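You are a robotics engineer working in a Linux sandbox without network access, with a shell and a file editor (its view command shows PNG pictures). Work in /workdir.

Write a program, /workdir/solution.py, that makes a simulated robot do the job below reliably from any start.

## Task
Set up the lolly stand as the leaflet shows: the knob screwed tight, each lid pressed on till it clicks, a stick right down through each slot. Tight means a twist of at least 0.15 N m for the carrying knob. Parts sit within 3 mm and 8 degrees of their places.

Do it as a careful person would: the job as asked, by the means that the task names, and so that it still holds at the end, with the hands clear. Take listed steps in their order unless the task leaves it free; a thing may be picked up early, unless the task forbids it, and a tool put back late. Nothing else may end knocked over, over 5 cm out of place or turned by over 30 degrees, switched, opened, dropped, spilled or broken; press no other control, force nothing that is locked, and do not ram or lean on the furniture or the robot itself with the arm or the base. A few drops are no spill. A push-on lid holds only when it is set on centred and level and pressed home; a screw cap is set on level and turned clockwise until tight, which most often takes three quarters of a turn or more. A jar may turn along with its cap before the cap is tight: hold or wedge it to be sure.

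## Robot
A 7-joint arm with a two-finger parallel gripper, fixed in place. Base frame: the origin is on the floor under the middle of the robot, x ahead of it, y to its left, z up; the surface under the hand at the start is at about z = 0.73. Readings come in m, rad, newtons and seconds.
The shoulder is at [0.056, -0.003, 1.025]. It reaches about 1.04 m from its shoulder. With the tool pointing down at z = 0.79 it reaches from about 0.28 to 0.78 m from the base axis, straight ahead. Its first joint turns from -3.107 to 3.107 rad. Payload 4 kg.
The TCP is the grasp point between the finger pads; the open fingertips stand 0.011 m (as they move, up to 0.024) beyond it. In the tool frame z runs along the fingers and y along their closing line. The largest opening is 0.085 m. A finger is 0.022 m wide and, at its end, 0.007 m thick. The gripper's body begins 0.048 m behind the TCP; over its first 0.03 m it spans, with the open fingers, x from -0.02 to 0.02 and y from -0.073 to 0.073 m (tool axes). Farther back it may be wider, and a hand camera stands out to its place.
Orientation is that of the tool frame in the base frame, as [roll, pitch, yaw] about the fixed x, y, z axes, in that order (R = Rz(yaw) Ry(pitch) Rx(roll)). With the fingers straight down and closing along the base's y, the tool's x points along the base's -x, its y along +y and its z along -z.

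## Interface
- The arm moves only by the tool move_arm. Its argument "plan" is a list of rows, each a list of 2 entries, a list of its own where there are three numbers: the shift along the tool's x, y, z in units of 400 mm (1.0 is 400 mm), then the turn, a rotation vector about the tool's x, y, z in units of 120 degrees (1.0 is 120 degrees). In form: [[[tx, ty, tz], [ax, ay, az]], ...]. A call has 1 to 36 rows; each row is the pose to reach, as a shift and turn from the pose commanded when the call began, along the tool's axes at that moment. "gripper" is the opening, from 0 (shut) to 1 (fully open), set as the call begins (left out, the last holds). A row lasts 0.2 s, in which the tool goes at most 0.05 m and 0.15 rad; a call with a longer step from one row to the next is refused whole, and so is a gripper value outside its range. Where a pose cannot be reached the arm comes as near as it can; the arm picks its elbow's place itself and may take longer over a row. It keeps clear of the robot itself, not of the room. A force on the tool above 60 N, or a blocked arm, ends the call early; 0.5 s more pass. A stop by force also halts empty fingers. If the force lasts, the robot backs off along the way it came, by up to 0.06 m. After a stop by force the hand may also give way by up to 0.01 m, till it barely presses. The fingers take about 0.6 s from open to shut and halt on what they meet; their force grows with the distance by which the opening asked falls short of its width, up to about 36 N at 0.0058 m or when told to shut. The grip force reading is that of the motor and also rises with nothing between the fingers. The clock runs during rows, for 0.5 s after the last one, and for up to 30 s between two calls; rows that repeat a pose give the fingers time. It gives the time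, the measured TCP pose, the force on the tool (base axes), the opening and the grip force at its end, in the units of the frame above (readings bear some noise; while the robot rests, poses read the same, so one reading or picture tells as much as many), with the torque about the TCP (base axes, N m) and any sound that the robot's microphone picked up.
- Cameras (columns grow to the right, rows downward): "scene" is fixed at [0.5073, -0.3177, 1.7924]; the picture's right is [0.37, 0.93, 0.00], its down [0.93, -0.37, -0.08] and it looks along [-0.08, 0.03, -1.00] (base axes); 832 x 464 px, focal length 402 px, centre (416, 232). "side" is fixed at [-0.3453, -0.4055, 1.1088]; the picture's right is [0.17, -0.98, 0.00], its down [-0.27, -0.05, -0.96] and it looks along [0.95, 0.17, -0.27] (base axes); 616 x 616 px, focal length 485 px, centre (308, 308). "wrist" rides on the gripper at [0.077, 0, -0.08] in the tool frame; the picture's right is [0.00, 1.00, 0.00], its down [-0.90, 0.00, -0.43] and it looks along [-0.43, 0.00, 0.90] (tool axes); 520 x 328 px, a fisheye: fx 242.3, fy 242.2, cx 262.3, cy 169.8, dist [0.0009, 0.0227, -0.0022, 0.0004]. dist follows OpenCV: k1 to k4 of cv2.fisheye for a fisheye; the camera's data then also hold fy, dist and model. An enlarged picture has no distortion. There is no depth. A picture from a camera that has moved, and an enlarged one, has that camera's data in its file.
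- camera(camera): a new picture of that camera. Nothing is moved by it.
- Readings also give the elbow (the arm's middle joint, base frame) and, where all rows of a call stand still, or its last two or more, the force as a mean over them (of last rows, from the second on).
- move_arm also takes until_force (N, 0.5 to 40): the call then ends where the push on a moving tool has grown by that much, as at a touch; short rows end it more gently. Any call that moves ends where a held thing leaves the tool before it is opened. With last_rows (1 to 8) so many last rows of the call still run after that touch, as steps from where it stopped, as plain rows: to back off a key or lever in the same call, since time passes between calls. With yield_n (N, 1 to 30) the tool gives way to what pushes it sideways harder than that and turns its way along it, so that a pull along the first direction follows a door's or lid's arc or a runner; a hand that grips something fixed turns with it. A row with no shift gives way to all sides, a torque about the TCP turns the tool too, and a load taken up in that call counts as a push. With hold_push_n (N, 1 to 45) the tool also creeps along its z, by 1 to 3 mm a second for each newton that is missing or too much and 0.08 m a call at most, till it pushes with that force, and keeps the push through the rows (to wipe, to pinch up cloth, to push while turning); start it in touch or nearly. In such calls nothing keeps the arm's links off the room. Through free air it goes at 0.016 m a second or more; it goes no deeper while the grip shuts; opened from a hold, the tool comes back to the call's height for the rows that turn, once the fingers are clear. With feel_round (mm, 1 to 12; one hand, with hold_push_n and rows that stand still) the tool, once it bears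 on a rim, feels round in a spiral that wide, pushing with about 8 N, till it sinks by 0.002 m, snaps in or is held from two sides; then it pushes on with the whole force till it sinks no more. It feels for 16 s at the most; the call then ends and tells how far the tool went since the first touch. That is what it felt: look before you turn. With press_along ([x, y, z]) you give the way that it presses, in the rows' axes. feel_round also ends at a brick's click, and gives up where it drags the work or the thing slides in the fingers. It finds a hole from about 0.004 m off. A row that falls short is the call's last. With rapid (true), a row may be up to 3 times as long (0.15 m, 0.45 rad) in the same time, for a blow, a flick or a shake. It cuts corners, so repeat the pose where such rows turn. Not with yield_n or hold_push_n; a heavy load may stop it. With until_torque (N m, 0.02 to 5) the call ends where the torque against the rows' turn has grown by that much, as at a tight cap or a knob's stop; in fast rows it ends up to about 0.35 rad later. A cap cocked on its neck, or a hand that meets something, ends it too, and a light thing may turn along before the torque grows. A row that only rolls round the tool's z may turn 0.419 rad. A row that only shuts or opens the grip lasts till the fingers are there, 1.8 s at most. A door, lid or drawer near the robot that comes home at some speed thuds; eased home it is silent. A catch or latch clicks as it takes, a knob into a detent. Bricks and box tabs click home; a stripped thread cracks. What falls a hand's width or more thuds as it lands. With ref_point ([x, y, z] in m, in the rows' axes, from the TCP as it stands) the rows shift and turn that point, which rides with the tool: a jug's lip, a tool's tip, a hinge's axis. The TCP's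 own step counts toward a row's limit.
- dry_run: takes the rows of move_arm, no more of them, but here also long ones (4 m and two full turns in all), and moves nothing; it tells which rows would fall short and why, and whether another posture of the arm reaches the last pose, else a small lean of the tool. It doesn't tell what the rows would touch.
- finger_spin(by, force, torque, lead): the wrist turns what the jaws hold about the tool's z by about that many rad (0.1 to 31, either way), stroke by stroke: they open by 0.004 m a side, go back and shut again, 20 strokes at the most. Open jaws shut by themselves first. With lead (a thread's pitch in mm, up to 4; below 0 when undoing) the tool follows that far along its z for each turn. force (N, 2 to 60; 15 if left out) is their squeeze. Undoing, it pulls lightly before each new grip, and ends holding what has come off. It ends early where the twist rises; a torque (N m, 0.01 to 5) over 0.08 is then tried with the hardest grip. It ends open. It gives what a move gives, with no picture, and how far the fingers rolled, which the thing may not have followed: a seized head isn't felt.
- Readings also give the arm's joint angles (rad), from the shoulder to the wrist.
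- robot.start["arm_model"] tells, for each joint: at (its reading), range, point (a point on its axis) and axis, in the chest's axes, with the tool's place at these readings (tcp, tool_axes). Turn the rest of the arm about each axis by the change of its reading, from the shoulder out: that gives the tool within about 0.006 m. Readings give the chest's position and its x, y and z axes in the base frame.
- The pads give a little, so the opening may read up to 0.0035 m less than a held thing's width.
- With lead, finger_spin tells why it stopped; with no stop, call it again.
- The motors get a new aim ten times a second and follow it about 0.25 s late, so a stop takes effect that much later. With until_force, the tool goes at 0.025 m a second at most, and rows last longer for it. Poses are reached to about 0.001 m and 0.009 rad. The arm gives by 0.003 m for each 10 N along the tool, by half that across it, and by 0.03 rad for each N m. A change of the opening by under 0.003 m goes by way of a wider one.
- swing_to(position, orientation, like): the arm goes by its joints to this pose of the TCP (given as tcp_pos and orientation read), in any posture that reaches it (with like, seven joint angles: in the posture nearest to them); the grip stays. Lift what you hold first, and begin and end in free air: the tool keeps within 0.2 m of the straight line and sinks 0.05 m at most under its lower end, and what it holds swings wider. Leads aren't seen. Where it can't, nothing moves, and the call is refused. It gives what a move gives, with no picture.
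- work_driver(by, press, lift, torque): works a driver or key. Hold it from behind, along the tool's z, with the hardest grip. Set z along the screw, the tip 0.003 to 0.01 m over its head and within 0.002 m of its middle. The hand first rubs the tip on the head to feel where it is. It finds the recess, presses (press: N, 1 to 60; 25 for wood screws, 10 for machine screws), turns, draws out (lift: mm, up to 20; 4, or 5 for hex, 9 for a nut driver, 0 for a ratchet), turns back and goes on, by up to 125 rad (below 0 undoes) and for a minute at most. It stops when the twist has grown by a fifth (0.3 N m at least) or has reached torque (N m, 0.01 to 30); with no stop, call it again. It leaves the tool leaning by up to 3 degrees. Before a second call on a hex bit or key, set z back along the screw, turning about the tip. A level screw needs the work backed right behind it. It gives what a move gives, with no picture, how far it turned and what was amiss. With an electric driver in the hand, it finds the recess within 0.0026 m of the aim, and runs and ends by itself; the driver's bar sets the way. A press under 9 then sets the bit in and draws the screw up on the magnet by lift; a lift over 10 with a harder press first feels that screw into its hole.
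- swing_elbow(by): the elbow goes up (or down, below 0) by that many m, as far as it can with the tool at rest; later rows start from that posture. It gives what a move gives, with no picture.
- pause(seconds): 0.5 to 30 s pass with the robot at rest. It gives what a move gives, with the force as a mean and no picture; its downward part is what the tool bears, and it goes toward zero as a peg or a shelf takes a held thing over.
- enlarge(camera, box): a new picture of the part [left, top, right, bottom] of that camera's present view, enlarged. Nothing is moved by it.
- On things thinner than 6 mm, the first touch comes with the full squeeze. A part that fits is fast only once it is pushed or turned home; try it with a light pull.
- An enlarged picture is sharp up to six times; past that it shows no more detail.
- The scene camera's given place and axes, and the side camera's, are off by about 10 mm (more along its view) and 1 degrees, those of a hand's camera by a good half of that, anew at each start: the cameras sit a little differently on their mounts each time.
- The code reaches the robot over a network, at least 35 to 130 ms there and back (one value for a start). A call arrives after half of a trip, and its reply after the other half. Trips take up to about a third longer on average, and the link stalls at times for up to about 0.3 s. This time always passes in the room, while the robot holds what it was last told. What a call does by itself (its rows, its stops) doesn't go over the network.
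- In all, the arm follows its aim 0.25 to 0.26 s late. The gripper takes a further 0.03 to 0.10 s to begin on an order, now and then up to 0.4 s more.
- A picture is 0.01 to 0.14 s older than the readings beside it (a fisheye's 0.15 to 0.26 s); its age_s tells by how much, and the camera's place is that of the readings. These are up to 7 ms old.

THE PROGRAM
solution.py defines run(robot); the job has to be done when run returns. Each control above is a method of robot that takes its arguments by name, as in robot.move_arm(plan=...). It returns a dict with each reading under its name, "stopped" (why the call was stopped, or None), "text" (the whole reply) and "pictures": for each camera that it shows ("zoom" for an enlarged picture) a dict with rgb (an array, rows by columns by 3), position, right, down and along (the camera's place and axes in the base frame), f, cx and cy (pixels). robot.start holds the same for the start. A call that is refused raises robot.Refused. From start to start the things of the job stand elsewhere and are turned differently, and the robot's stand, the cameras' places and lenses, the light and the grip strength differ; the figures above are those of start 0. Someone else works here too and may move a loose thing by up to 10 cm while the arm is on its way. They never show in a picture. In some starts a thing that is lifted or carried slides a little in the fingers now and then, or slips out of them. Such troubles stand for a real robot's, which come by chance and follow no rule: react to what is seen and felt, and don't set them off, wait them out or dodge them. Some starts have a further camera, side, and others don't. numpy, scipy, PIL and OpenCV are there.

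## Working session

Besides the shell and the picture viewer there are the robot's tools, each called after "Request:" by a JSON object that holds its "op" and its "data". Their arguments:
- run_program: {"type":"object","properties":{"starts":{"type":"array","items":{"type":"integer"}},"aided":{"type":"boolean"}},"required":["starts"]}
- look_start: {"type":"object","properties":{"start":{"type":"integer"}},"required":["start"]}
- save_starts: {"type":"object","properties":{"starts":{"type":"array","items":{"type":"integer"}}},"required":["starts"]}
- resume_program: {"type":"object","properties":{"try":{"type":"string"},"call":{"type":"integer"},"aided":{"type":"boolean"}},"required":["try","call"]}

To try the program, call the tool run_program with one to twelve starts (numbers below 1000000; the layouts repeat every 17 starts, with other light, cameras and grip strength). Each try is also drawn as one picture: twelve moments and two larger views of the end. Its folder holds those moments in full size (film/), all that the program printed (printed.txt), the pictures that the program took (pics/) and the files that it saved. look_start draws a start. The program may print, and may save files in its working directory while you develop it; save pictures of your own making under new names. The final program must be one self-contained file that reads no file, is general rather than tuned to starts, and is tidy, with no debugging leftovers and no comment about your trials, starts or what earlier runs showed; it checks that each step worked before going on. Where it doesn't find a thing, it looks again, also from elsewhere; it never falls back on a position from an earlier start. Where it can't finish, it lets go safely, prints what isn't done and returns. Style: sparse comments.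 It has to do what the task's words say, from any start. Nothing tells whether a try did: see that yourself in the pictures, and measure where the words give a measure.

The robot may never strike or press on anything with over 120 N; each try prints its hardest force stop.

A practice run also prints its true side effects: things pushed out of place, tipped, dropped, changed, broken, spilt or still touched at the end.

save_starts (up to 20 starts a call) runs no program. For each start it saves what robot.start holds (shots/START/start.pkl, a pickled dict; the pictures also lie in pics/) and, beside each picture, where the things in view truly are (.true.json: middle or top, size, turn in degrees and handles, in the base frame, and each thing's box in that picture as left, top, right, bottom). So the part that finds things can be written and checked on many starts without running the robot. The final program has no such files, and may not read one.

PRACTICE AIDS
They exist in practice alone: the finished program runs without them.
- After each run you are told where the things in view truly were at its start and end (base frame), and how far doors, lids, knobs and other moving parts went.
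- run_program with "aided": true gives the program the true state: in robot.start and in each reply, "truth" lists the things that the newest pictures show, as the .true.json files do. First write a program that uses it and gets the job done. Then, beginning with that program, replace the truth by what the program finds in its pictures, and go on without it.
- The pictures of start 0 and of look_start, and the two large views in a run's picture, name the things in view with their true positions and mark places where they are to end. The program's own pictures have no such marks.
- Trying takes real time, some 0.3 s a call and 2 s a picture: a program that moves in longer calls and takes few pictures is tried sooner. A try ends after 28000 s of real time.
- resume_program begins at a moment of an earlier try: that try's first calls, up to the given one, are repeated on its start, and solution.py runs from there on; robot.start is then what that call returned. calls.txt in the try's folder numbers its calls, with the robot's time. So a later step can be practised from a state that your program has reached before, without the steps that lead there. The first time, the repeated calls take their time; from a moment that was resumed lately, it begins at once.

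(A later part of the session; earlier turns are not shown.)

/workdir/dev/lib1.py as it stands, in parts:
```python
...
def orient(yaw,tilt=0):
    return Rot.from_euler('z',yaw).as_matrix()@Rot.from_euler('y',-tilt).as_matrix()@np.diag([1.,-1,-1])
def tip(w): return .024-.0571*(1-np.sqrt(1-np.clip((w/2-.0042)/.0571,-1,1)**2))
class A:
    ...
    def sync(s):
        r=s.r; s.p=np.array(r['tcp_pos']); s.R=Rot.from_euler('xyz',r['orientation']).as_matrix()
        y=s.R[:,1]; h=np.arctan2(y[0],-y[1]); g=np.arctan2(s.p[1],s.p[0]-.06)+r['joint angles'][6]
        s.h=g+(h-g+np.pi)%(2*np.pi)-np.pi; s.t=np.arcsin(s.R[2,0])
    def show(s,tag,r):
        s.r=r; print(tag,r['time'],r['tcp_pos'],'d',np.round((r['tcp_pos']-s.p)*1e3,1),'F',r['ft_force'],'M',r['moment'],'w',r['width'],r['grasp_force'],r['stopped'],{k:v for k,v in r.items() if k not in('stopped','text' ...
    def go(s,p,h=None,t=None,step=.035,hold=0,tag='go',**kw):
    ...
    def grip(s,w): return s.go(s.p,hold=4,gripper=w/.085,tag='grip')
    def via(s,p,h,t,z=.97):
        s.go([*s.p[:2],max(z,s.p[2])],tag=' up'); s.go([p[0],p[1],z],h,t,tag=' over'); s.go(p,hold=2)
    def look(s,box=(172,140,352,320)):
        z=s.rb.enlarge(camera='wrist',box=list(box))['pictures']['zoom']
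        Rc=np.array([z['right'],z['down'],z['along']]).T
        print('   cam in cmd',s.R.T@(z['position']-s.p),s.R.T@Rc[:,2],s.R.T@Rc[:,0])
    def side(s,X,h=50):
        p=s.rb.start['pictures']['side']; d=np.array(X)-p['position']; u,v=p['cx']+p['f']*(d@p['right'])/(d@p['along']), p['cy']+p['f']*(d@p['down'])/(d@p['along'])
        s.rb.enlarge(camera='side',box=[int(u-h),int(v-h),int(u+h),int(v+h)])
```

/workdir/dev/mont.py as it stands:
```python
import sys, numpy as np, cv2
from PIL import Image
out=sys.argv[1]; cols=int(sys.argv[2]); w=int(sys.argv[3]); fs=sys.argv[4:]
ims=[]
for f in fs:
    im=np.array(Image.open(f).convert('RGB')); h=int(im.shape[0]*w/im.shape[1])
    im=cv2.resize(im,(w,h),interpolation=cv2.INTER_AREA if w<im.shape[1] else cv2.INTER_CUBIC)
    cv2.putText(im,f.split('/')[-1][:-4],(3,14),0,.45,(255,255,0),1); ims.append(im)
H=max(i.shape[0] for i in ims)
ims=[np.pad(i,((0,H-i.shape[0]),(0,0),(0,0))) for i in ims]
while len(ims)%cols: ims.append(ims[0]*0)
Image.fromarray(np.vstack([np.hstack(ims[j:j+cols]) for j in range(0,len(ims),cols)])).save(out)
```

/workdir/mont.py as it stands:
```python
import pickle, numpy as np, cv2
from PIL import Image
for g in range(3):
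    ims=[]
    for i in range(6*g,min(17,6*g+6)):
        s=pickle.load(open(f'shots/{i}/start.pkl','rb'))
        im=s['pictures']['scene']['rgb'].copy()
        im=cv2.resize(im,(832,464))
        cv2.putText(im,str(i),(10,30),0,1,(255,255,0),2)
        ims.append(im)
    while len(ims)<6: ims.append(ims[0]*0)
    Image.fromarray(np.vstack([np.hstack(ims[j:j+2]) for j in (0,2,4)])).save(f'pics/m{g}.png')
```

```bash
cd /workdir; R=runs/005_start4; head -48 $R/printed.txt | cut -c1-220; python3 dev/mont.py pics/a.png 4 420 $R/pics/*zoom.png
```

```text
go 1.6 [0.4997, -0.0005, 1.0503] d [-0.3 -0.5  0.3] F [-0.6, -0.2, 0.0] M [-0.04, -0.04, -0.03] w 0.0852 0.0 None {}
go 7.4 [0.5002, -0.0007, 1.05] d [ 0.2 -0.7  0. ] F [0.9, 0.4, 0.4] M [-0.01, 0.05, -0.02] w 0.0852 0.1 None {}
go 8.6 [0.4998, -0.0005, 1.05] d [-0.2 -0.5  0. ] F [0.0, 0.3, 0.8] M [0.01, 0.03, -0.01] w 0.046 0.1 None {'mean force': [0.26, -0.04, 0.24]}
 up 9.3 [0.4998, -0.0005, 1.05] d [-0.2 -0.5  0. ] F [0.2, 0.6, 0.6] M [0.03, -0.05, 0.03] w 0.046 0.0 None {'mean force': [-0.03, -0.05, 0.15]}
 over 11.9 [0.7223, 0.2574, 0.9694] d [-0.2 -0.3 -0.6] F [0.0, 0.0, 0.9] M [0.01, 0.04, 0.0] w 0.046 0.1 None {}
go 13.9 [0.7225, 0.2568, 0.8015] d [-0.  -0.9 -0.2] F [0.1, -0.4, 0.3] M [0.0, -0.01, 0.03] w 0.046 0.1 None {'mean force': [0.49, 0.24, -0.72]}
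   cam in cmd [ 0.0767  0.0002 -0.0805] [-0.4278  0.0021  0.9038] [-0.0022  0.9999 -0.0034]
go 15.9 [0.7229, 0.2569, 0.7614] d [ 0.4 -0.8 -0.3] F [0.1, 0.6, -0.2] M [-0.02, 0.0, -0.01] w 0.046 0.0 None {'mean force': [-0.04, -0.09, -0.39]}
   cam in cmd [ 0.0771  0.0002 -0.0803] [-0.4279  0.0019  0.9038] [-0.0025  1.     -0.0033]
grip 17.8 [0.723, 0.2569, 0.7616] d [ 0.5 -0.8 -0.1] F [-0.3, -0.5, -0.2] M [-0.01, 0.0, -0.02] w 0.0337 41.4 None {'mean force': [-0.04, -0.13, -0.13]}
go 19.0 [0.7222, 0.2572, 0.7925] d [-0.3 -0.5  0.8] F [0.7, 0.4, -0.7] M [0.0, -0.02, 0.0] w 0.0337 42.2 None {'mean force': [-0.05, -0.33, -0.04]}
   cam in cmd [ 0.0769 -0.0002 -0.0813] [-0.427   0.0015  0.9042] [-0.0028  1.     -0.003 ]
 up 21.0 [0.7225, 0.2562, 0.9706] d [-0.  -1.5  0.6] F [0.3, 1.4, -0.1] M [0.01, 0.02, 0.02] w 0.0337 41.5 None {}
 over 23.3 [0.6363, 0.0025, 0.9684] d [-0.6 -1.1 -1.6] F [0.2, 0.7, -1.3] M [-0.01, -0.04, -0.01] w 0.0337 41.2 None {}
go 25.1 [0.6367, 0.0042, 0.8612] d [-0.2  0.6 -0.5] F [0.1, -0.1, -0.5] M [0.01, 0.0, 0.02] w 0.0337 41.8 None {'mean force': [0.04, -0.21, -1.45]}
   cam in cmd [ 0.0777 -0.0011 -0.0799] [-0.4294  0.0036  0.9031] [ 0.0013  1.     -0.0033]
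holder down 29.3 [0.6372, 0.0037, 0.8185] d [0.3 0.1 6.8] F [0.1, -0.2, 0.6] M [0.0, 0.02, -0.02] w 0.0333 41.2 stopped in row 17: the force on the tool changed by as much as was asked; the commanded pose now lies on the
pause 30.5 [0.6374, 0.0037, 0.8185] d [0.2 0.  0. ] F [-0.1, -0.5, -0.2] M [0.03, 0.04, 0.02] w 0.0333 41.6 None {'mean force': [-0.17, 0.2, 0.17]}
grip 32.1 [0.6374, 0.0037, 0.8185] d [0.2 0.  0. ] F [0.6, -0.2, 0.2] M [0.02, 0.01, -0.01] w 0.0461 0.0 None {'mean force': [-0.08, -0.07, 0.12]}
go 33.5 [0.6372, 0.0039, 0.8693] d [0.  0.2 0.8] F [0.3, -0.2, -0.4] M [0.01, 0.03, -0.02] w 0.0461 0.1 None {'mean force': [-0.57, -0.13, 0.46]}
   cam in cmd [ 0.0775 -0.0005 -0.0809] [-0.4285  0.0025  0.9035] [-0.0002  1.     -0.0029]
go 34.8 [0.6372, 0.0039, 0.8691] d [0.  0.2 0.6] F [-0.1, 0.2, 0.2] M [0.0, -0.02, 0.0] w 0.0433 0.1 None {'mean force': [-0.09, -0.04, -0.02]}
 up 36.0 [0.6356, 0.0031, 0.9704] d [-1.6 -0.6  0.4] F [-0.6, 0.7, -0.4] M [0.0, 0.01, 0.05] w 0.0433 0.0 None {}
 over 37.8 [0.4721, 0.0728, 0.9702] d [-0.4 -0.6  0.2] F [1.2, -0.7, 0.3] M [-0.02, -0.03, 0.0] w 0.0433 0.1 None {}
go 39.6 [0.4714, 0.0741, 0.8309] d [-1.1  0.7  0.1] F [-0.4, -0.9, -0.4] M [0.0, 0.01, -0.05] w 0.0433 0.1 None {'mean force': [0.28, 0.23, -0.92]}
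   cam in cmd [ 0.0761 -0.0015 -0.0807] [-0.4275  0.0001  0.904 ] [0.0011 1.     0.0005]
go 41.6 [0.4732, 0.0734, 0.7908] d [0.7 0.  0. ] F [-0.4, -0.1, 0.5] M [-0.02, 0.05, -0.01] w 0.0433 0.1 None {'mean force': [-0.23, 0.14, -0.17]}
   cam in cmd [ 0.0775 -0.001  -0.0807] [-0.4273  0.0002  0.9041] [0.0017 1.     0.0005]
grip 43.8 [0.4733, 0.0735, 0.7911] d [0.8 0.1 0.3] F [0.1, -0.1, 0.6] M [-0.01, -0.02, 0.04] w 0.0315 42.2 None {'mean force': [0.23, 0.11, 0.06]}
go 45.0 [0.4723, 0.0742, 0.8213] d [-0.2  0.8  0.5] F [-0.1, 0.5, -0.6] M [0.0, 0.0, -0.02] w 0.0315 41.6 None {'mean force': [-0.39, -0.25, 0.45]}
   cam in cmd [ 0.0767 -0.0012 -0.0811] [-0.4272 -0.0005  0.9041] [0.0013 1.     0.0011]
 up 46.8 [0.4724, 0.0731, 0.9707] d [-0.1 -0.3  0.7] F [0.0, -0.6, 0.9] M [-0.03, 0.0, -0.01] w 0.0315 41.2 None {}
 over 48.6 [0.6391, 0.0046, 0.9711] d [-0.6 -0.7  1.1] F [-0.1, 0.3, -0.2] M [-0.02, -0.03, 0.01] w 0.0315 41.1 None {}
go 50.2 [0.6391, 0.0049, 0.896] d [-0.6 -0.4  0.2] F [0.8, 0.0, -0.5] M [-0.03, 0.01, 0.05] w 0.0315 41.8 None {'mean force': [0.49, 0.22, -0.62]}
   cam in cmd [ 0.0763 -0.0002 -0.0809] [-0.4272  0.0003  0.9042] [0.0017 1.     0.0004]
knob down 53.1 [0.6401, 0.0049, 0.8776] d [ 0.4 -0.4 11.8] F [0.5, -0.5, 0.2] M [0.0, 0.0, 0.0] w 0.0315 42.1 stopped in row 11: the force on the tool changed by as much as was asked; the commanded pose now lies on the r
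pause 54.3 [0.6401, 0.0049, 0.8776] d [0. 0. 0.] F [0.4, -0.3, -0.4] M [0.02, -0.01, -0.02] w 0.0315 41.4 None {'mean force': [0.16, -0.09, -0.11]}
spin 117.9 [0.6385, 0.0058, 0.8764] d [-1.6  0.9 -1.2] F [-0.6, 0.6, -0.2] M [0.03, -0.03, -0.04] w 0.0471 0.1 None {'mean force': [-0.12, 0.49, -0.27], 'fingers rolled': 15.882, 'strokes': 6}
time: 117.9
tcp_pos: [0.6385, 0.0058, 0.8764]
orientation: [-3.137, 0.003, 2.959]
ft_force: [-0.6, 0.6, -0.2]
mean force: [-0.12, 0.49, -0.27]
moment: [0.03, -0.03, -0.04]
width: 0.0471
grasp_force: 0.1
joint angles: [0.377, 0.862, 0.744, 1.267, -0.572, 1.22, -2.946]
elbow: [0.3628, 0.1118, 1.2946]
```

View /workdir/pics/a.png

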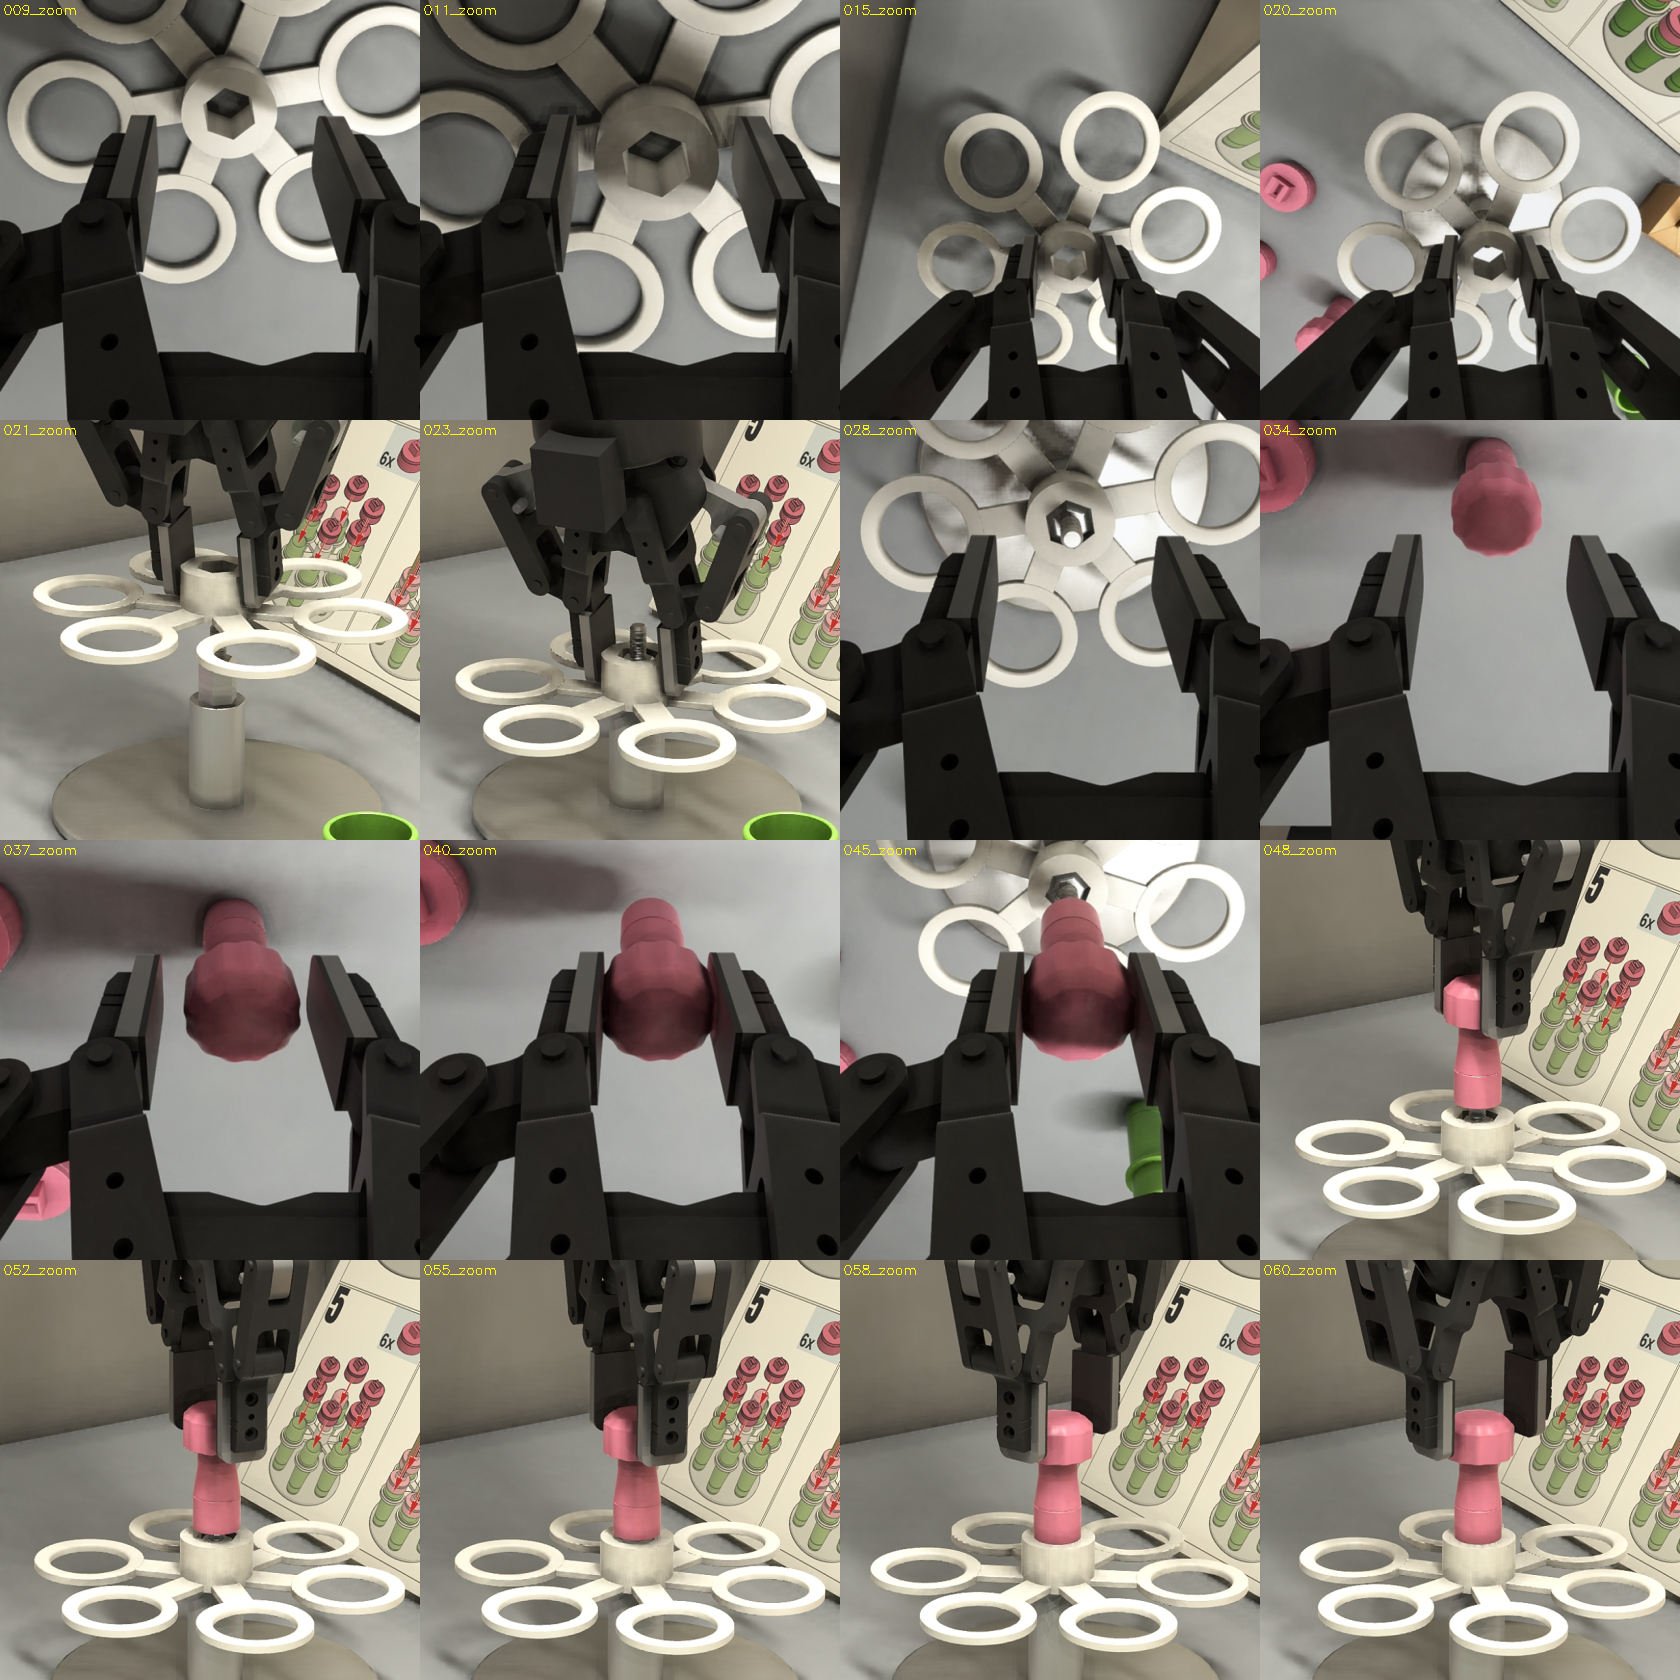

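```bash
cd /workdir; tail -10 runs/005_start4/calls.txt; cat dev/lib1.py - > solution.py <<'E'
def run(robot):
    a=A(robot); Z=.7309; B=np.array([.6397,.0053]); by=np.radians(-112)
    def pick(xy,zlow,w,h,t=0,op=.012):
        R=orient(h,t); p=np.array([*xy,Z+zlow+.011*abs(np.sin(t))])-R[:,2]*tip(w)
        if t: p+=R[:,2]*[1,1,0]*.006
        a.go(a.p,gripper=(w+op)/.085); a.via(p+[0,0,.04],h,t); a.look(); a.go(p,step=.01,hold=2); a.look(); a.grip(0)
        return p-[*xy,Z]
    a.go(a.p,1.0,0)
    r=robot.finger_spin(by=25,force=15,torque=.06,lead=1.25); a.show('spin',r); a.sync(); a.side([*B,.83])
    a.go(a.p,1.0,0); a.grip(0)
    a.go(a.p,hold=8,hold_push_n=15,tag='push'); print(a.r['text'])
    for i in range(40):
        r=a.go(a.p,a.h-.02,hold=1,tag='turn')
        print(r['orientation'])
        if r['moment'][2]>.26: break
    a.show('pause',robot.pause(seconds=.5))
    a.grip(.045); a.sync(); a.go(a.p+[0,0,.04]); a.side([*B,.83])
E
```

```text
39 53.2 s enlarge
40 54.3 s pause
41 117.9 s finger_spin
42 118.0 s enlarge
43 177.2 s finger_spin
44 177.3 s enlarge
45 244.4 s finger_spin
46 244.5 s enlarge
47 256.4 s finger_spin
48 256.5 s enlarge
```

Request:
{"op": "resume_program", "data": {"try": "runs/005_start4", "call": 44, "aided": true}}

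```text
start 4: the program crashed; ended at 229 s after 2 calls; force stops 0; side effects: none; picture: runs/006_start4/film.png
truly, at the start (base frame, m): lolly stand base middle [0.639, 0.005, 0.777], turned -109.0 degrees; ring holder middle [0.725, 0.258, 0.741], turned -60.0 degrees; lolly mould middle [0.587, -0.176, 0.767], turned 35.0 degrees; lolly stick middle [0.725, -0.139, 0.795], turned 0.0 degrees; lolly mould middle [0.422, -0.062, 0.767], turned -58.0 degrees; lolly stick middle [0.725, -0.171, 0.795], turned 0.0 degrees; lolly mould middle [0.451, -0.198, 0.767], turned 101.0 degrees; lolly stick middle [0.725, -0.205, 0.795], turned 0.0 degrees; lolly mould middle [0.525, -0.286, 0.767], turned -149.0 degrees; lolly stick middle [0.725, -0.235, 0.795], turned 0.0 degrees; lolly mould middle [0.875, -0.272, 0.767], turned 43.0 degrees; lolly stick middle [0.725, -0.269, 0.795], turned 0.0 degrees; lolly mould middle [0.608, -0.313, 0.767], turned 14.0 degrees; lolly stick middle [0.725, -0.299, 0.795], turned 0.0 degrees; carrying knob middle [0.472, 0.073, 0.759], turned -114.0 degrees; mould lid middle [0.443, 0.314, 0.741], turned 113.0 degrees
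truly, at the end (base frame, m): lolly stand base middle [0.639, 0.005, 0.777], turned -109.0 degrees; ring holder middle [0.639, 0.006, 0.798], turned -49.0 degrees; lolly mould middle [0.587, -0.176, 0.767], turned 35.0 degrees; lolly stick middle [0.725, -0.139, 0.795], turned 0.0 degrees; lolly mould middle [0.422, -0.062, 0.767], turned -58.0 degrees; lolly stick middle [0.725, -0.171, 0.795], turned 0.0 degrees; lolly mould middle [0.451, -0.198, 0.767], turned 101.0 degrees; lolly stick middle [0.725, -0.205, 0.795], turned 0.0 degrees; lolly mould middle [0.525, -0.286, 0.767], turned -149.0 degrees; lolly stick middle [0.725, -0.235, 0.795], turned 0.0 degrees; lolly mould middle [0.875, -0.272, 0.767], turned 43.0 degrees; lolly stick middle [0.725, -0.269, 0.795], turned 0.0 degrees; lolly mould middle [0.608, -0.313, 0.767], turned 14.0 degrees; lolly stick middle [0.725, -0.299, 0.795], turned 0.0 degrees; carrying knob middle [0.639, 0.005, 0.838], turned -114.0 degrees; mould lid middle [0.443, 0.314, 0.741], turned 113.0 degrees
go 184.9 [0.6386, 0.0041, 0.8754] d [ 0.2 -0.6 -0.1] F [0.5, 0.0, -0.5] M [0.03, -0.02, 0.03] w 0.0473 0.1 None {}
spin 229.4 [0.6386, 0.0053, 0.8742] d [ 0.2  0.6 -1.3] F [-0.1, 0.8, 0.2] M [-0.02, 0.01, 0.02] w 0.0473 0.1 the twist at the wrist rose to the torque asked for {'mean force': [0.18, -0.04, 0.04], 'fingers rolled': 8.901, 'strokes': 5}
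Traceback (most recent call last):
  File "solution.py", line 44, in run
    r=robot.finger_spin(by=25,force=15,torque=.06,lead=1.25); a.show('spin',r); a.sync(); a.side([*B,.83])
                                                                                          ~~~~~~^^^^^^^^^^
  File "solution.py", line 34, in side
    p=s.rb.start['pictures']['side']; d=np.array(X)-p['position']; u,v=p['cx']+p['f']*(d@p['right'])/(d@p['along']), p['cy']+p['f']*(d@p['down'])/(d@p['along'])
      ~~~~~~~~~~~~~~~~~~~~~~^^^^^^^^
KeyError: 'side'
```

```bash
cd /workdir; R=$(ls -d runs/* | tail -1); cut -c1-260 $R/printed.txt | head -60
```

```text
go 184.9 [0.6386, 0.0041, 0.8754] d [ 0.2 -0.6 -0.1] F [0.5, 0.0, -0.5] M [0.03, -0.02, 0.03] w 0.0473 0.1 None {}
spin 229.4 [0.6386, 0.0053, 0.8742] d [ 0.2  0.6 -1.3] F [-0.1, 0.8, 0.2] M [-0.02, 0.01, 0.02] w 0.0473 0.1 the twist at the wrist rose to the torque asked for {'mean force': [0.18, -0.04, 0.04], 'fingers rolled': 8.901, 'strokes': 5}
Traceback (most recent call last):
  File "solution.py", line 44, in run
    r=robot.finger_spin(by=25,force=15,torque=.06,lead=1.25); a.show('spin',r); a.sync(); a.side([*B,.83])
                                                                                          ~~~~~~^^^^^^^^^^
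  File "solution.py", line 34, in side
    p=s.rb.start['pictures']['side']; d=np.array(X)-p['position']; u,v=p['cx']+p['f']*(d@p['right'])/(d@p['along']), p['cy']+p['f']*(d@p['down'])/(d@p['along'])
      ~~~~~~~~~~~~~~~~~~~~~~^^^^^^^^
KeyError: 'side'
```

```bash
cd /workdir; cat dev/lib1.py - > solution.py <<'E'
def run(robot):
    side=robot.camera(camera='side')['pictures']['side']
    class S: pass
    robot.start['pictures']['side']=side
    robot.start.update({k:v for k,v in robot.pause(seconds=.5).items() if k!='pictures'})
    a=A(robot); Z=.7309; B=np.array([.6397,.0053]); by=np.radians(-109)
    def pick(xy,zlow,w,h,t=0,op=.012,z=.95):
        R=orient(h,t); p=np.array([*xy,Z+zlow+.011*abs(np.sin(t))])-R[:,2]*tip(w)
        if t: p+=R[:,2]*[1,1,0]*.006
        a.go(a.p,gripper=(w+op)/.085); a.via(p+[0,0,.04],h,t,z); a.look(); a.go(p,step=.01,hold=1); a.grip(0)
        return p-[*xy,Z]
    def roll(by,rate,**kw):
        n=int(np.ceil(abs(by)/rate)); rows=[[[0,0,0],[0,0,by*k/n/np.radians(120)]] for k in range(1,n+1)]
        r=robot.move_arm(plan=rows,**kw); a.show('roll',r); a.sync(); print('   h',a.h,r['joint angles']); return r
    a.go(a.p,1.5,0)
    for i in range(5):
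        a.grip(0); r=roll(3,.3,hold_push_n=8,until_torque=.08)
        if r['stopped']: break
        a.go(a.p,gripper=.5); roll(-3,.41)
    a.go(a.p,hold=5,hold_push_n=15,tag='push'); a.sync()
    for i in range(3):
        r=roll(.5,.025,hold_push_n=15,until_torque=.15)
        a.show('pause',robot.pause(seconds=.5))
        if r['moment'][2]>.2: break
    a.grip(.045); a.sync(); a.go(a.p+[0,0,.04],t=0); a.side([*B,.83]); a.go(a.p,0,0)
    # mould
    ring=B+.062*np.array([np.cos(by-np.pi/3),np.sin(by-np.pi/3)]); h=by-np.pi/3+np.pi
    off=pick([.587,-.1757],.058,.037,0); a.go(a.p+[0,0,.04]); a.look()
    a.via(np.r_[ring,Z+.075]+off,h,0,.98); a.look()
    a.go(np.r_[ring,Z+.015]+off,step=.01); a.go(np.r_[ring,Z+.002]+off,step=.002,until_force=3,tag='mould down'); a.grip(.046); a.go(a.p+[0,0,.04]); a.look(); a.side([*ring,.8])
    # lid
    off=pick([.4436,.3144],.0015,.044,-1.3,z=.92); a.go(a.p+[0,0,.04]); a.look()
    a.via(np.r_[ring,Z+.12]+off,h,0,.92); a.look()
    a.go(np.r_[ring,Z+.088]+off,step=.01); a.go(np.r_[ring,Z+.07]+off,step=.002,until_force=3,tag='lid down'); a.side([*ring,.81],30)
    for i in range(14):
        r=a.go(a.p-[0,0,.0012],hold=1,tag='press')
        if r['ft_force'][2]>35: break
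    print(r['text'])
    a.side([*ring,.81],30); a.go(a.p+[0,0,.006]); a.sync(); a.grip(.054); a.go(a.p+[0,0,.05]); a.look(); a.side([*ring,.81],30)
    slot=np.radians(113)+1.3+h-np.pi
    off=pick([.7256,-.1715],.10,.002,0,.15,z=.93); a.look(); a.go(a.p+[0,0,.05]); a.look()
    a.via(np.r_[ring,Z+.12-.008]+off,slot,.15,.98); a.look()
    a.go(np.r_[ring,Z-.008]+off,step=.004,until_force=4,tag='stick down'); a.look(); a.side([*ring,.82],40); a.grip(.014); a.go(a.p+[0,0,.05]); a.look(); a.side([*ring,.82],40)
E
```

```text
(no output)
```

Request:
{"op": "resume_program", "data": {"try": "runs/005_start4", "call": 44, "aided": true}}

```text
start 4: the program crashed; ended at 179 s after 3 calls; force stops 0; side effects: none; picture: runs/007_start4/film.png
truly, at the start (base frame, m): lolly stand base middle [0.639, 0.005, 0.777], turned -109.0 degrees; ring holder middle [0.725, 0.258, 0.741], turned -60.0 degrees; lolly mould middle [0.587, -0.176, 0.767], turned 35.0 degrees; lolly stick middle [0.725, -0.139, 0.795], turned 0.0 degrees; lolly mould middle [0.422, -0.062, 0.767], turned -58.0 degrees; lolly stick middle [0.725, -0.171, 0.795], turned 0.0 degrees; lolly mould middle [0.451, -0.198, 0.767], turned 101.0 degrees; lolly stick middle [0.725, -0.205, 0.795], turned 0.0 degrees; lolly mould middle [0.525, -0.286, 0.767], turned -149.0 degrees; lolly stick middle [0.725, -0.235, 0.795], turned 0.0 degrees; lolly mould middle [0.875, -0.272, 0.767], turned 43.0 degrees; lolly stick middle [0.725, -0.269, 0.795], turned 0.0 degrees; lolly mould middle [0.608, -0.313, 0.767], turned 14.0 degrees; lolly stick middle [0.725, -0.299, 0.795], turned 0.0 degrees; carrying knob middle [0.472, 0.073, 0.759], turned -114.0 degrees; mould lid middle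 [0.443, 0.314, 0.741], turned 113.0 degrees
truly, at the end (base frame, m): lolly stand base middle [0.639, 0.005, 0.777], turned -109.0 degrees; ring holder middle [0.639, 0.005, 0.798], turned -49.0 degrees; lolly mould middle [0.587, -0.176, 0.767], turned 35.0 degrees; lolly stick middle [0.725, -0.139, 0.795], turned 0.0 degrees; lolly mould middle [0.422, -0.062, 0.767], turned -58.0 degrees; lolly stick middle [0.725, -0.171, 0.795], turned 0.0 degrees; lolly mould middle [0.451, -0.198, 0.767], turned 101.0 degrees; lolly stick middle [0.725, -0.205, 0.795], turned 0.0 degrees; lolly mould middle [0.525, -0.286, 0.767], turned -149.0 degrees; lolly stick middle [0.725, -0.235, 0.795], turned 0.0 degrees; lolly mould middle [0.875, -0.272, 0.767], turned 43.0 degrees; lolly stick middle [0.725, -0.269, 0.795], turned 0.0 degrees; lolly mould middle [0.608, -0.313, 0.767], turned 14.0 degrees; lolly stick middle [0.725, -0.299, 0.795], turned 0.0 degrees; carrying knob middle [0.639, 0.005, 0.84], turned 54.0 degrees; mould lid middle [0.443, 0.314, 0.741], turned 113.0 degrees
Traceback (most recent call last):
  File "solution.py", line 50, in run
    a.go(a.p,1.5,0)
    ~~~~^^^^^^^^^^^
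  File "solution.py", line 23, in go
    r=s.rb.move_arm(plan=rows,**kw); s.p=p; s.R=R; s.h=h; s.t=t; s.show(tag,r)
Refused: the rows must be a list of 1 to 36 entries
```

```bash
cd /workdir; R=$(ls -d runs/* | tail -1); grep -vE '^ (up|over)|cam in' $R/printed.txt | cut -c1-330 | head -90; python3 dev/mont.py pics/a.png 4 420 $(ls $R/pics/*zoom.png | tail -20)
```

```text
Traceback (most recent call last):
  File "solution.py", line 50, in run
    a.go(a.p,1.5,0)
    ~~~~^^^^^^^^^^^
  File "solution.py", line 23, in go
    r=s.rb.move_arm(plan=rows,**kw); s.p=p; s.R=R; s.h=h; s.t=t; s.show(tag,r)
Refused: the rows must be a list of 1 to 36 entries
```

View /workdir/pics/a.png

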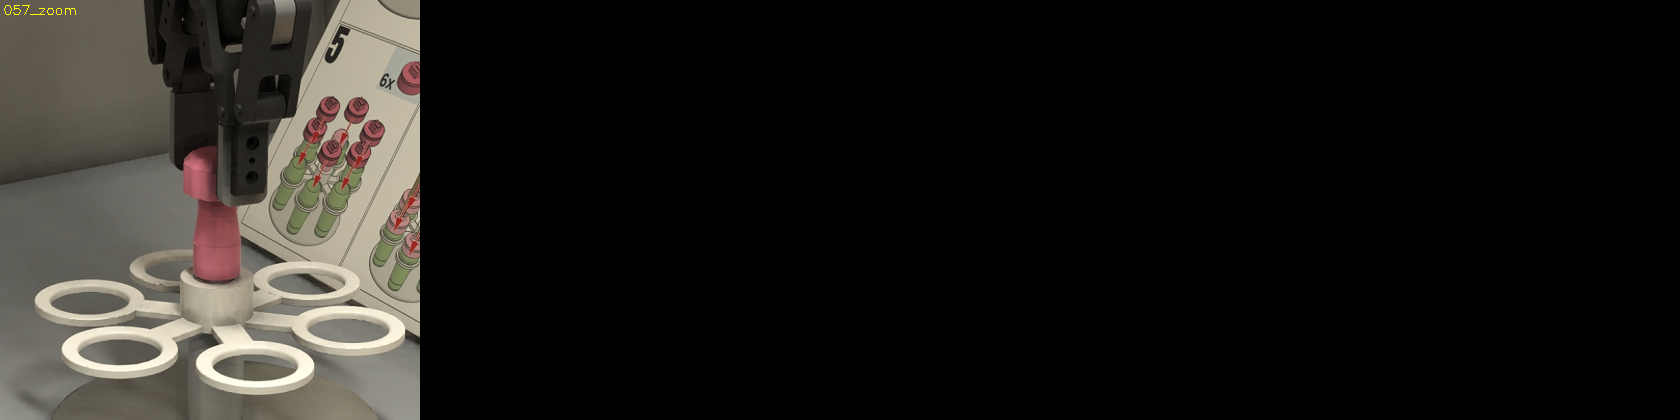

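```bash
cd /workdir; sed -i 's/^    a.go(a.p,1.5,0)$/    a.go(a.p,-1,0); a.go(a.p,1.5,0)/' solution.py
```

```text
(no output)
```

Request:
{"op": "resume_program", "data": {"try": "runs/005_start4", "call": 44, "aided": true}}

```text
start 4: the program ran to its end; ended at 324 s after 105 calls; force stops 0; side effects: none; picture: runs/008_start4/film.png
truly, at the start (base frame, m): lolly stand base middle [0.639, 0.005, 0.777], turned -109.0 degrees; ring holder middle [0.725, 0.258, 0.741], turned -60.0 degrees; lolly mould middle [0.587, -0.176, 0.767], turned 35.0 degrees; lolly stick middle [0.725, -0.139, 0.795], turned 0.0 degrees; lolly mould middle [0.422, -0.062, 0.767], turned -58.0 degrees; lolly stick middle [0.725, -0.171, 0.795], turned 0.0 degrees; lolly mould middle [0.451, -0.198, 0.767], turned 101.0 degrees; lolly stick middle [0.725, -0.205, 0.795], turned 0.0 degrees; lolly mould middle [0.525, -0.286, 0.767], turned -149.0 degrees; lolly stick middle [0.725, -0.235, 0.795], turned 0.0 degrees; lolly mould middle [0.875, -0.272, 0.767], turned 43.0 degrees; lolly stick middle [0.725, -0.269, 0.795], turned 0.0 degrees; lolly mould middle [0.608, -0.313, 0.767], turned 14.0 degrees; lolly stick middle [0.725, -0.299, 0.795], turned 0.0 degrees; carrying knob middle [0.472, 0.073, 0.759], turned -114.0 degrees; mould lid middle [0.443, 0.314, 0.741], turned 113.0 degrees
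truly, at the end (base frame, m): lolly stand base middle [0.638, 0.005, 0.777], turned -109.0 degrees; ring holder middle [0.639, 0.005, 0.798], turned -49.0 degrees; lolly mould middle [0.578, -0.006, 0.776], turned 52.0 degrees; lolly stick middle [0.725, -0.14, 0.795], turned 0.0 degrees; lolly mould middle [0.422, -0.062, 0.767], turned -58.0 degrees; lolly stick middle [0.579, -0.006, 0.799], turned 18.0 degrees; lolly mould middle [0.451, -0.198, 0.767], turned 101.0 degrees; lolly stick middle [0.725, -0.204, 0.795], turned 0.0 degrees; lolly mould middle [0.525, -0.286, 0.767], turned -149.0 degrees; lolly stick middle [0.725, -0.236, 0.795], turned 0.0 degrees; lolly mould middle [0.875, -0.272, 0.767], turned 43.0 degrees; lolly stick middle [0.725, -0.268, 0.795], turned 0.0 degrees; lolly mould middle [0.608, -0.313, 0.767], turned 14.0 degrees; lolly stick middle [0.725, -0.3, 0.795], turned 0.0 degrees; carrying knob middle [0.638, 0.005, 0.838], turned -123.0 degrees; mould lid middle [0.578, -0.006, 0.814], turned -162.0 degrees
 d [1.3 0.7 0.4] F [0.2, 1.0, 0.1] M [-0.02, -0.01, 0.01] w 0.0144 0.0 None {'mean force': [0.02, 0.04, -0.22]}
 up 301.9 [0.5788, -0.0067, 0.9299] d [ 0.4 -0.2 -0.1] F [0.3, -1.1, -0.4] M [0.01, -0.01, -0.01] w 0.0144 0.0 None {}
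 over 304.0 [0.722, -0.1725, 0.9296] d [-0.9 -1.  -0.4] F [0.5, -0.5, 0.6] M [0.03, 0.01, 0.03] w 0.0144 0.0 None {}
go 305.2 [0.7226, -0.1721, 0.8957] d [-0.3 -0.6 -0.5] F [0.5, 0.9, 0.9] M [-0.01, -0.02, 0.01] w 0.0144 0.1 None {'mean force': [-0.03, -0.11, -0.89]}
   cam in cmd [ 0.0767  0.0003 -0.0805] [-0.426  -0.0021  0.9048] [-0.0041  1.      0.0004]
go 307.1 [0.7225, -0.1719, 0.8561] d [-0.4 -0.4 -0.1] F [-0.4, 0.5, -0.3] M [0.03, 0.01, -0.01] w 0.0144 0.0 None {}
grip 308.8 [0.7225, -0.1718, 0.8562] d [-0.4 -0.3  0. ] F [0.6, 0.1, 1.2] M [0.01, -0.01, 0.0] w 0.0023 34.7 None {'mean force': [-0.05, 0.07, 0.2]}
   cam in cmd [ 0.0767  0.     -0.0807] [-0.4265 -0.0027  0.9045] [-0.0042  1.      0.0009]
go 309.9 [0.7223, -0.171, 0.9057] d [-0.6  0.5 -0.5] F [0.1, -0.7, 0.1] M [-0.02, 0.02, 0.0] w 0.0023 35.1 None {}
   cam in cmd [ 0.0767 -0.0004 -0.0806] [-0.4261 -0.003   0.9047] [-0.0048  1.      0.0011]
 up 311.1 [0.7218, -0.1707, 0.9792] d [-1.1  0.8 -0.8] F [0.1, 0.9, -0.3] M [-0.03, 0.04, 0.03] w 0.0023 35.9 None {}
 over 313.1 [0.5759, -0.0055, 0.9796] d [-0.3  1.  -0.4] F [-0.5, -0.8, 0.4] M [0.0, 0.0, -0.02] w 0.0023 35.0 None {}
go 314.3 [0.5759, -0.0058, 0.9682] d [-0.3  0.7  0. ] F [0.4, -0.7, 0.7] M [-0.02, 0.01, 0.01] w 0.0023 35.0 None {'mean force': [-0.06, 0.1, -0.26]}
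   cam in cmd [ 0.0775 -0.0011 -0.0807] [-0.4267  0.0011  0.9044] [-0.0063  1.     -0.0042]
stick down 320.7 [0.5763, -0.0062, 0.8599] d [ 0.1  0.3 11.7] F [0.3, -0.5, 0.8] M [0.01, 0.06, 0.03] w 0.0023 35.8 stopped in row 29: the force on the tool changed by as much as was asked; the commanded pose now lies on the row's line, as far along as the tool got {'stopped in row 29': "the force on the tool changed by as much as was asked; the commanded pose now lies on the row's line, as far along as the tool got"}
   cam in cmd [ 0.0776 -0.0004 -0.0806] [-0.4294  0.0012  0.9031] [-0.0005  1.     -0.0015]
grip 322.7 [0.5763, -0.0062, 0.8599] d [0. 0. 0.] F [-0.2, 0.4, 1.1] M [-0.01, 0.0, 0.02] w 0.0141 0.0 None {'mean force': [-0.03, -0.14, -0.11]}
go 323.8 [0.5767, -0.0056, 0.9106] d [0.4 0.6 0.7] F [-0.7, 0.1, -0.1] M [0.0, 0.02, -0.03] w 0.0141 0.1 None {}
   cam in cmd [ 0.0779 -0.0013 -0.081 ] [-0.4287  0.0032  0.9035] [-0.0004  1.     -0.0036]
```

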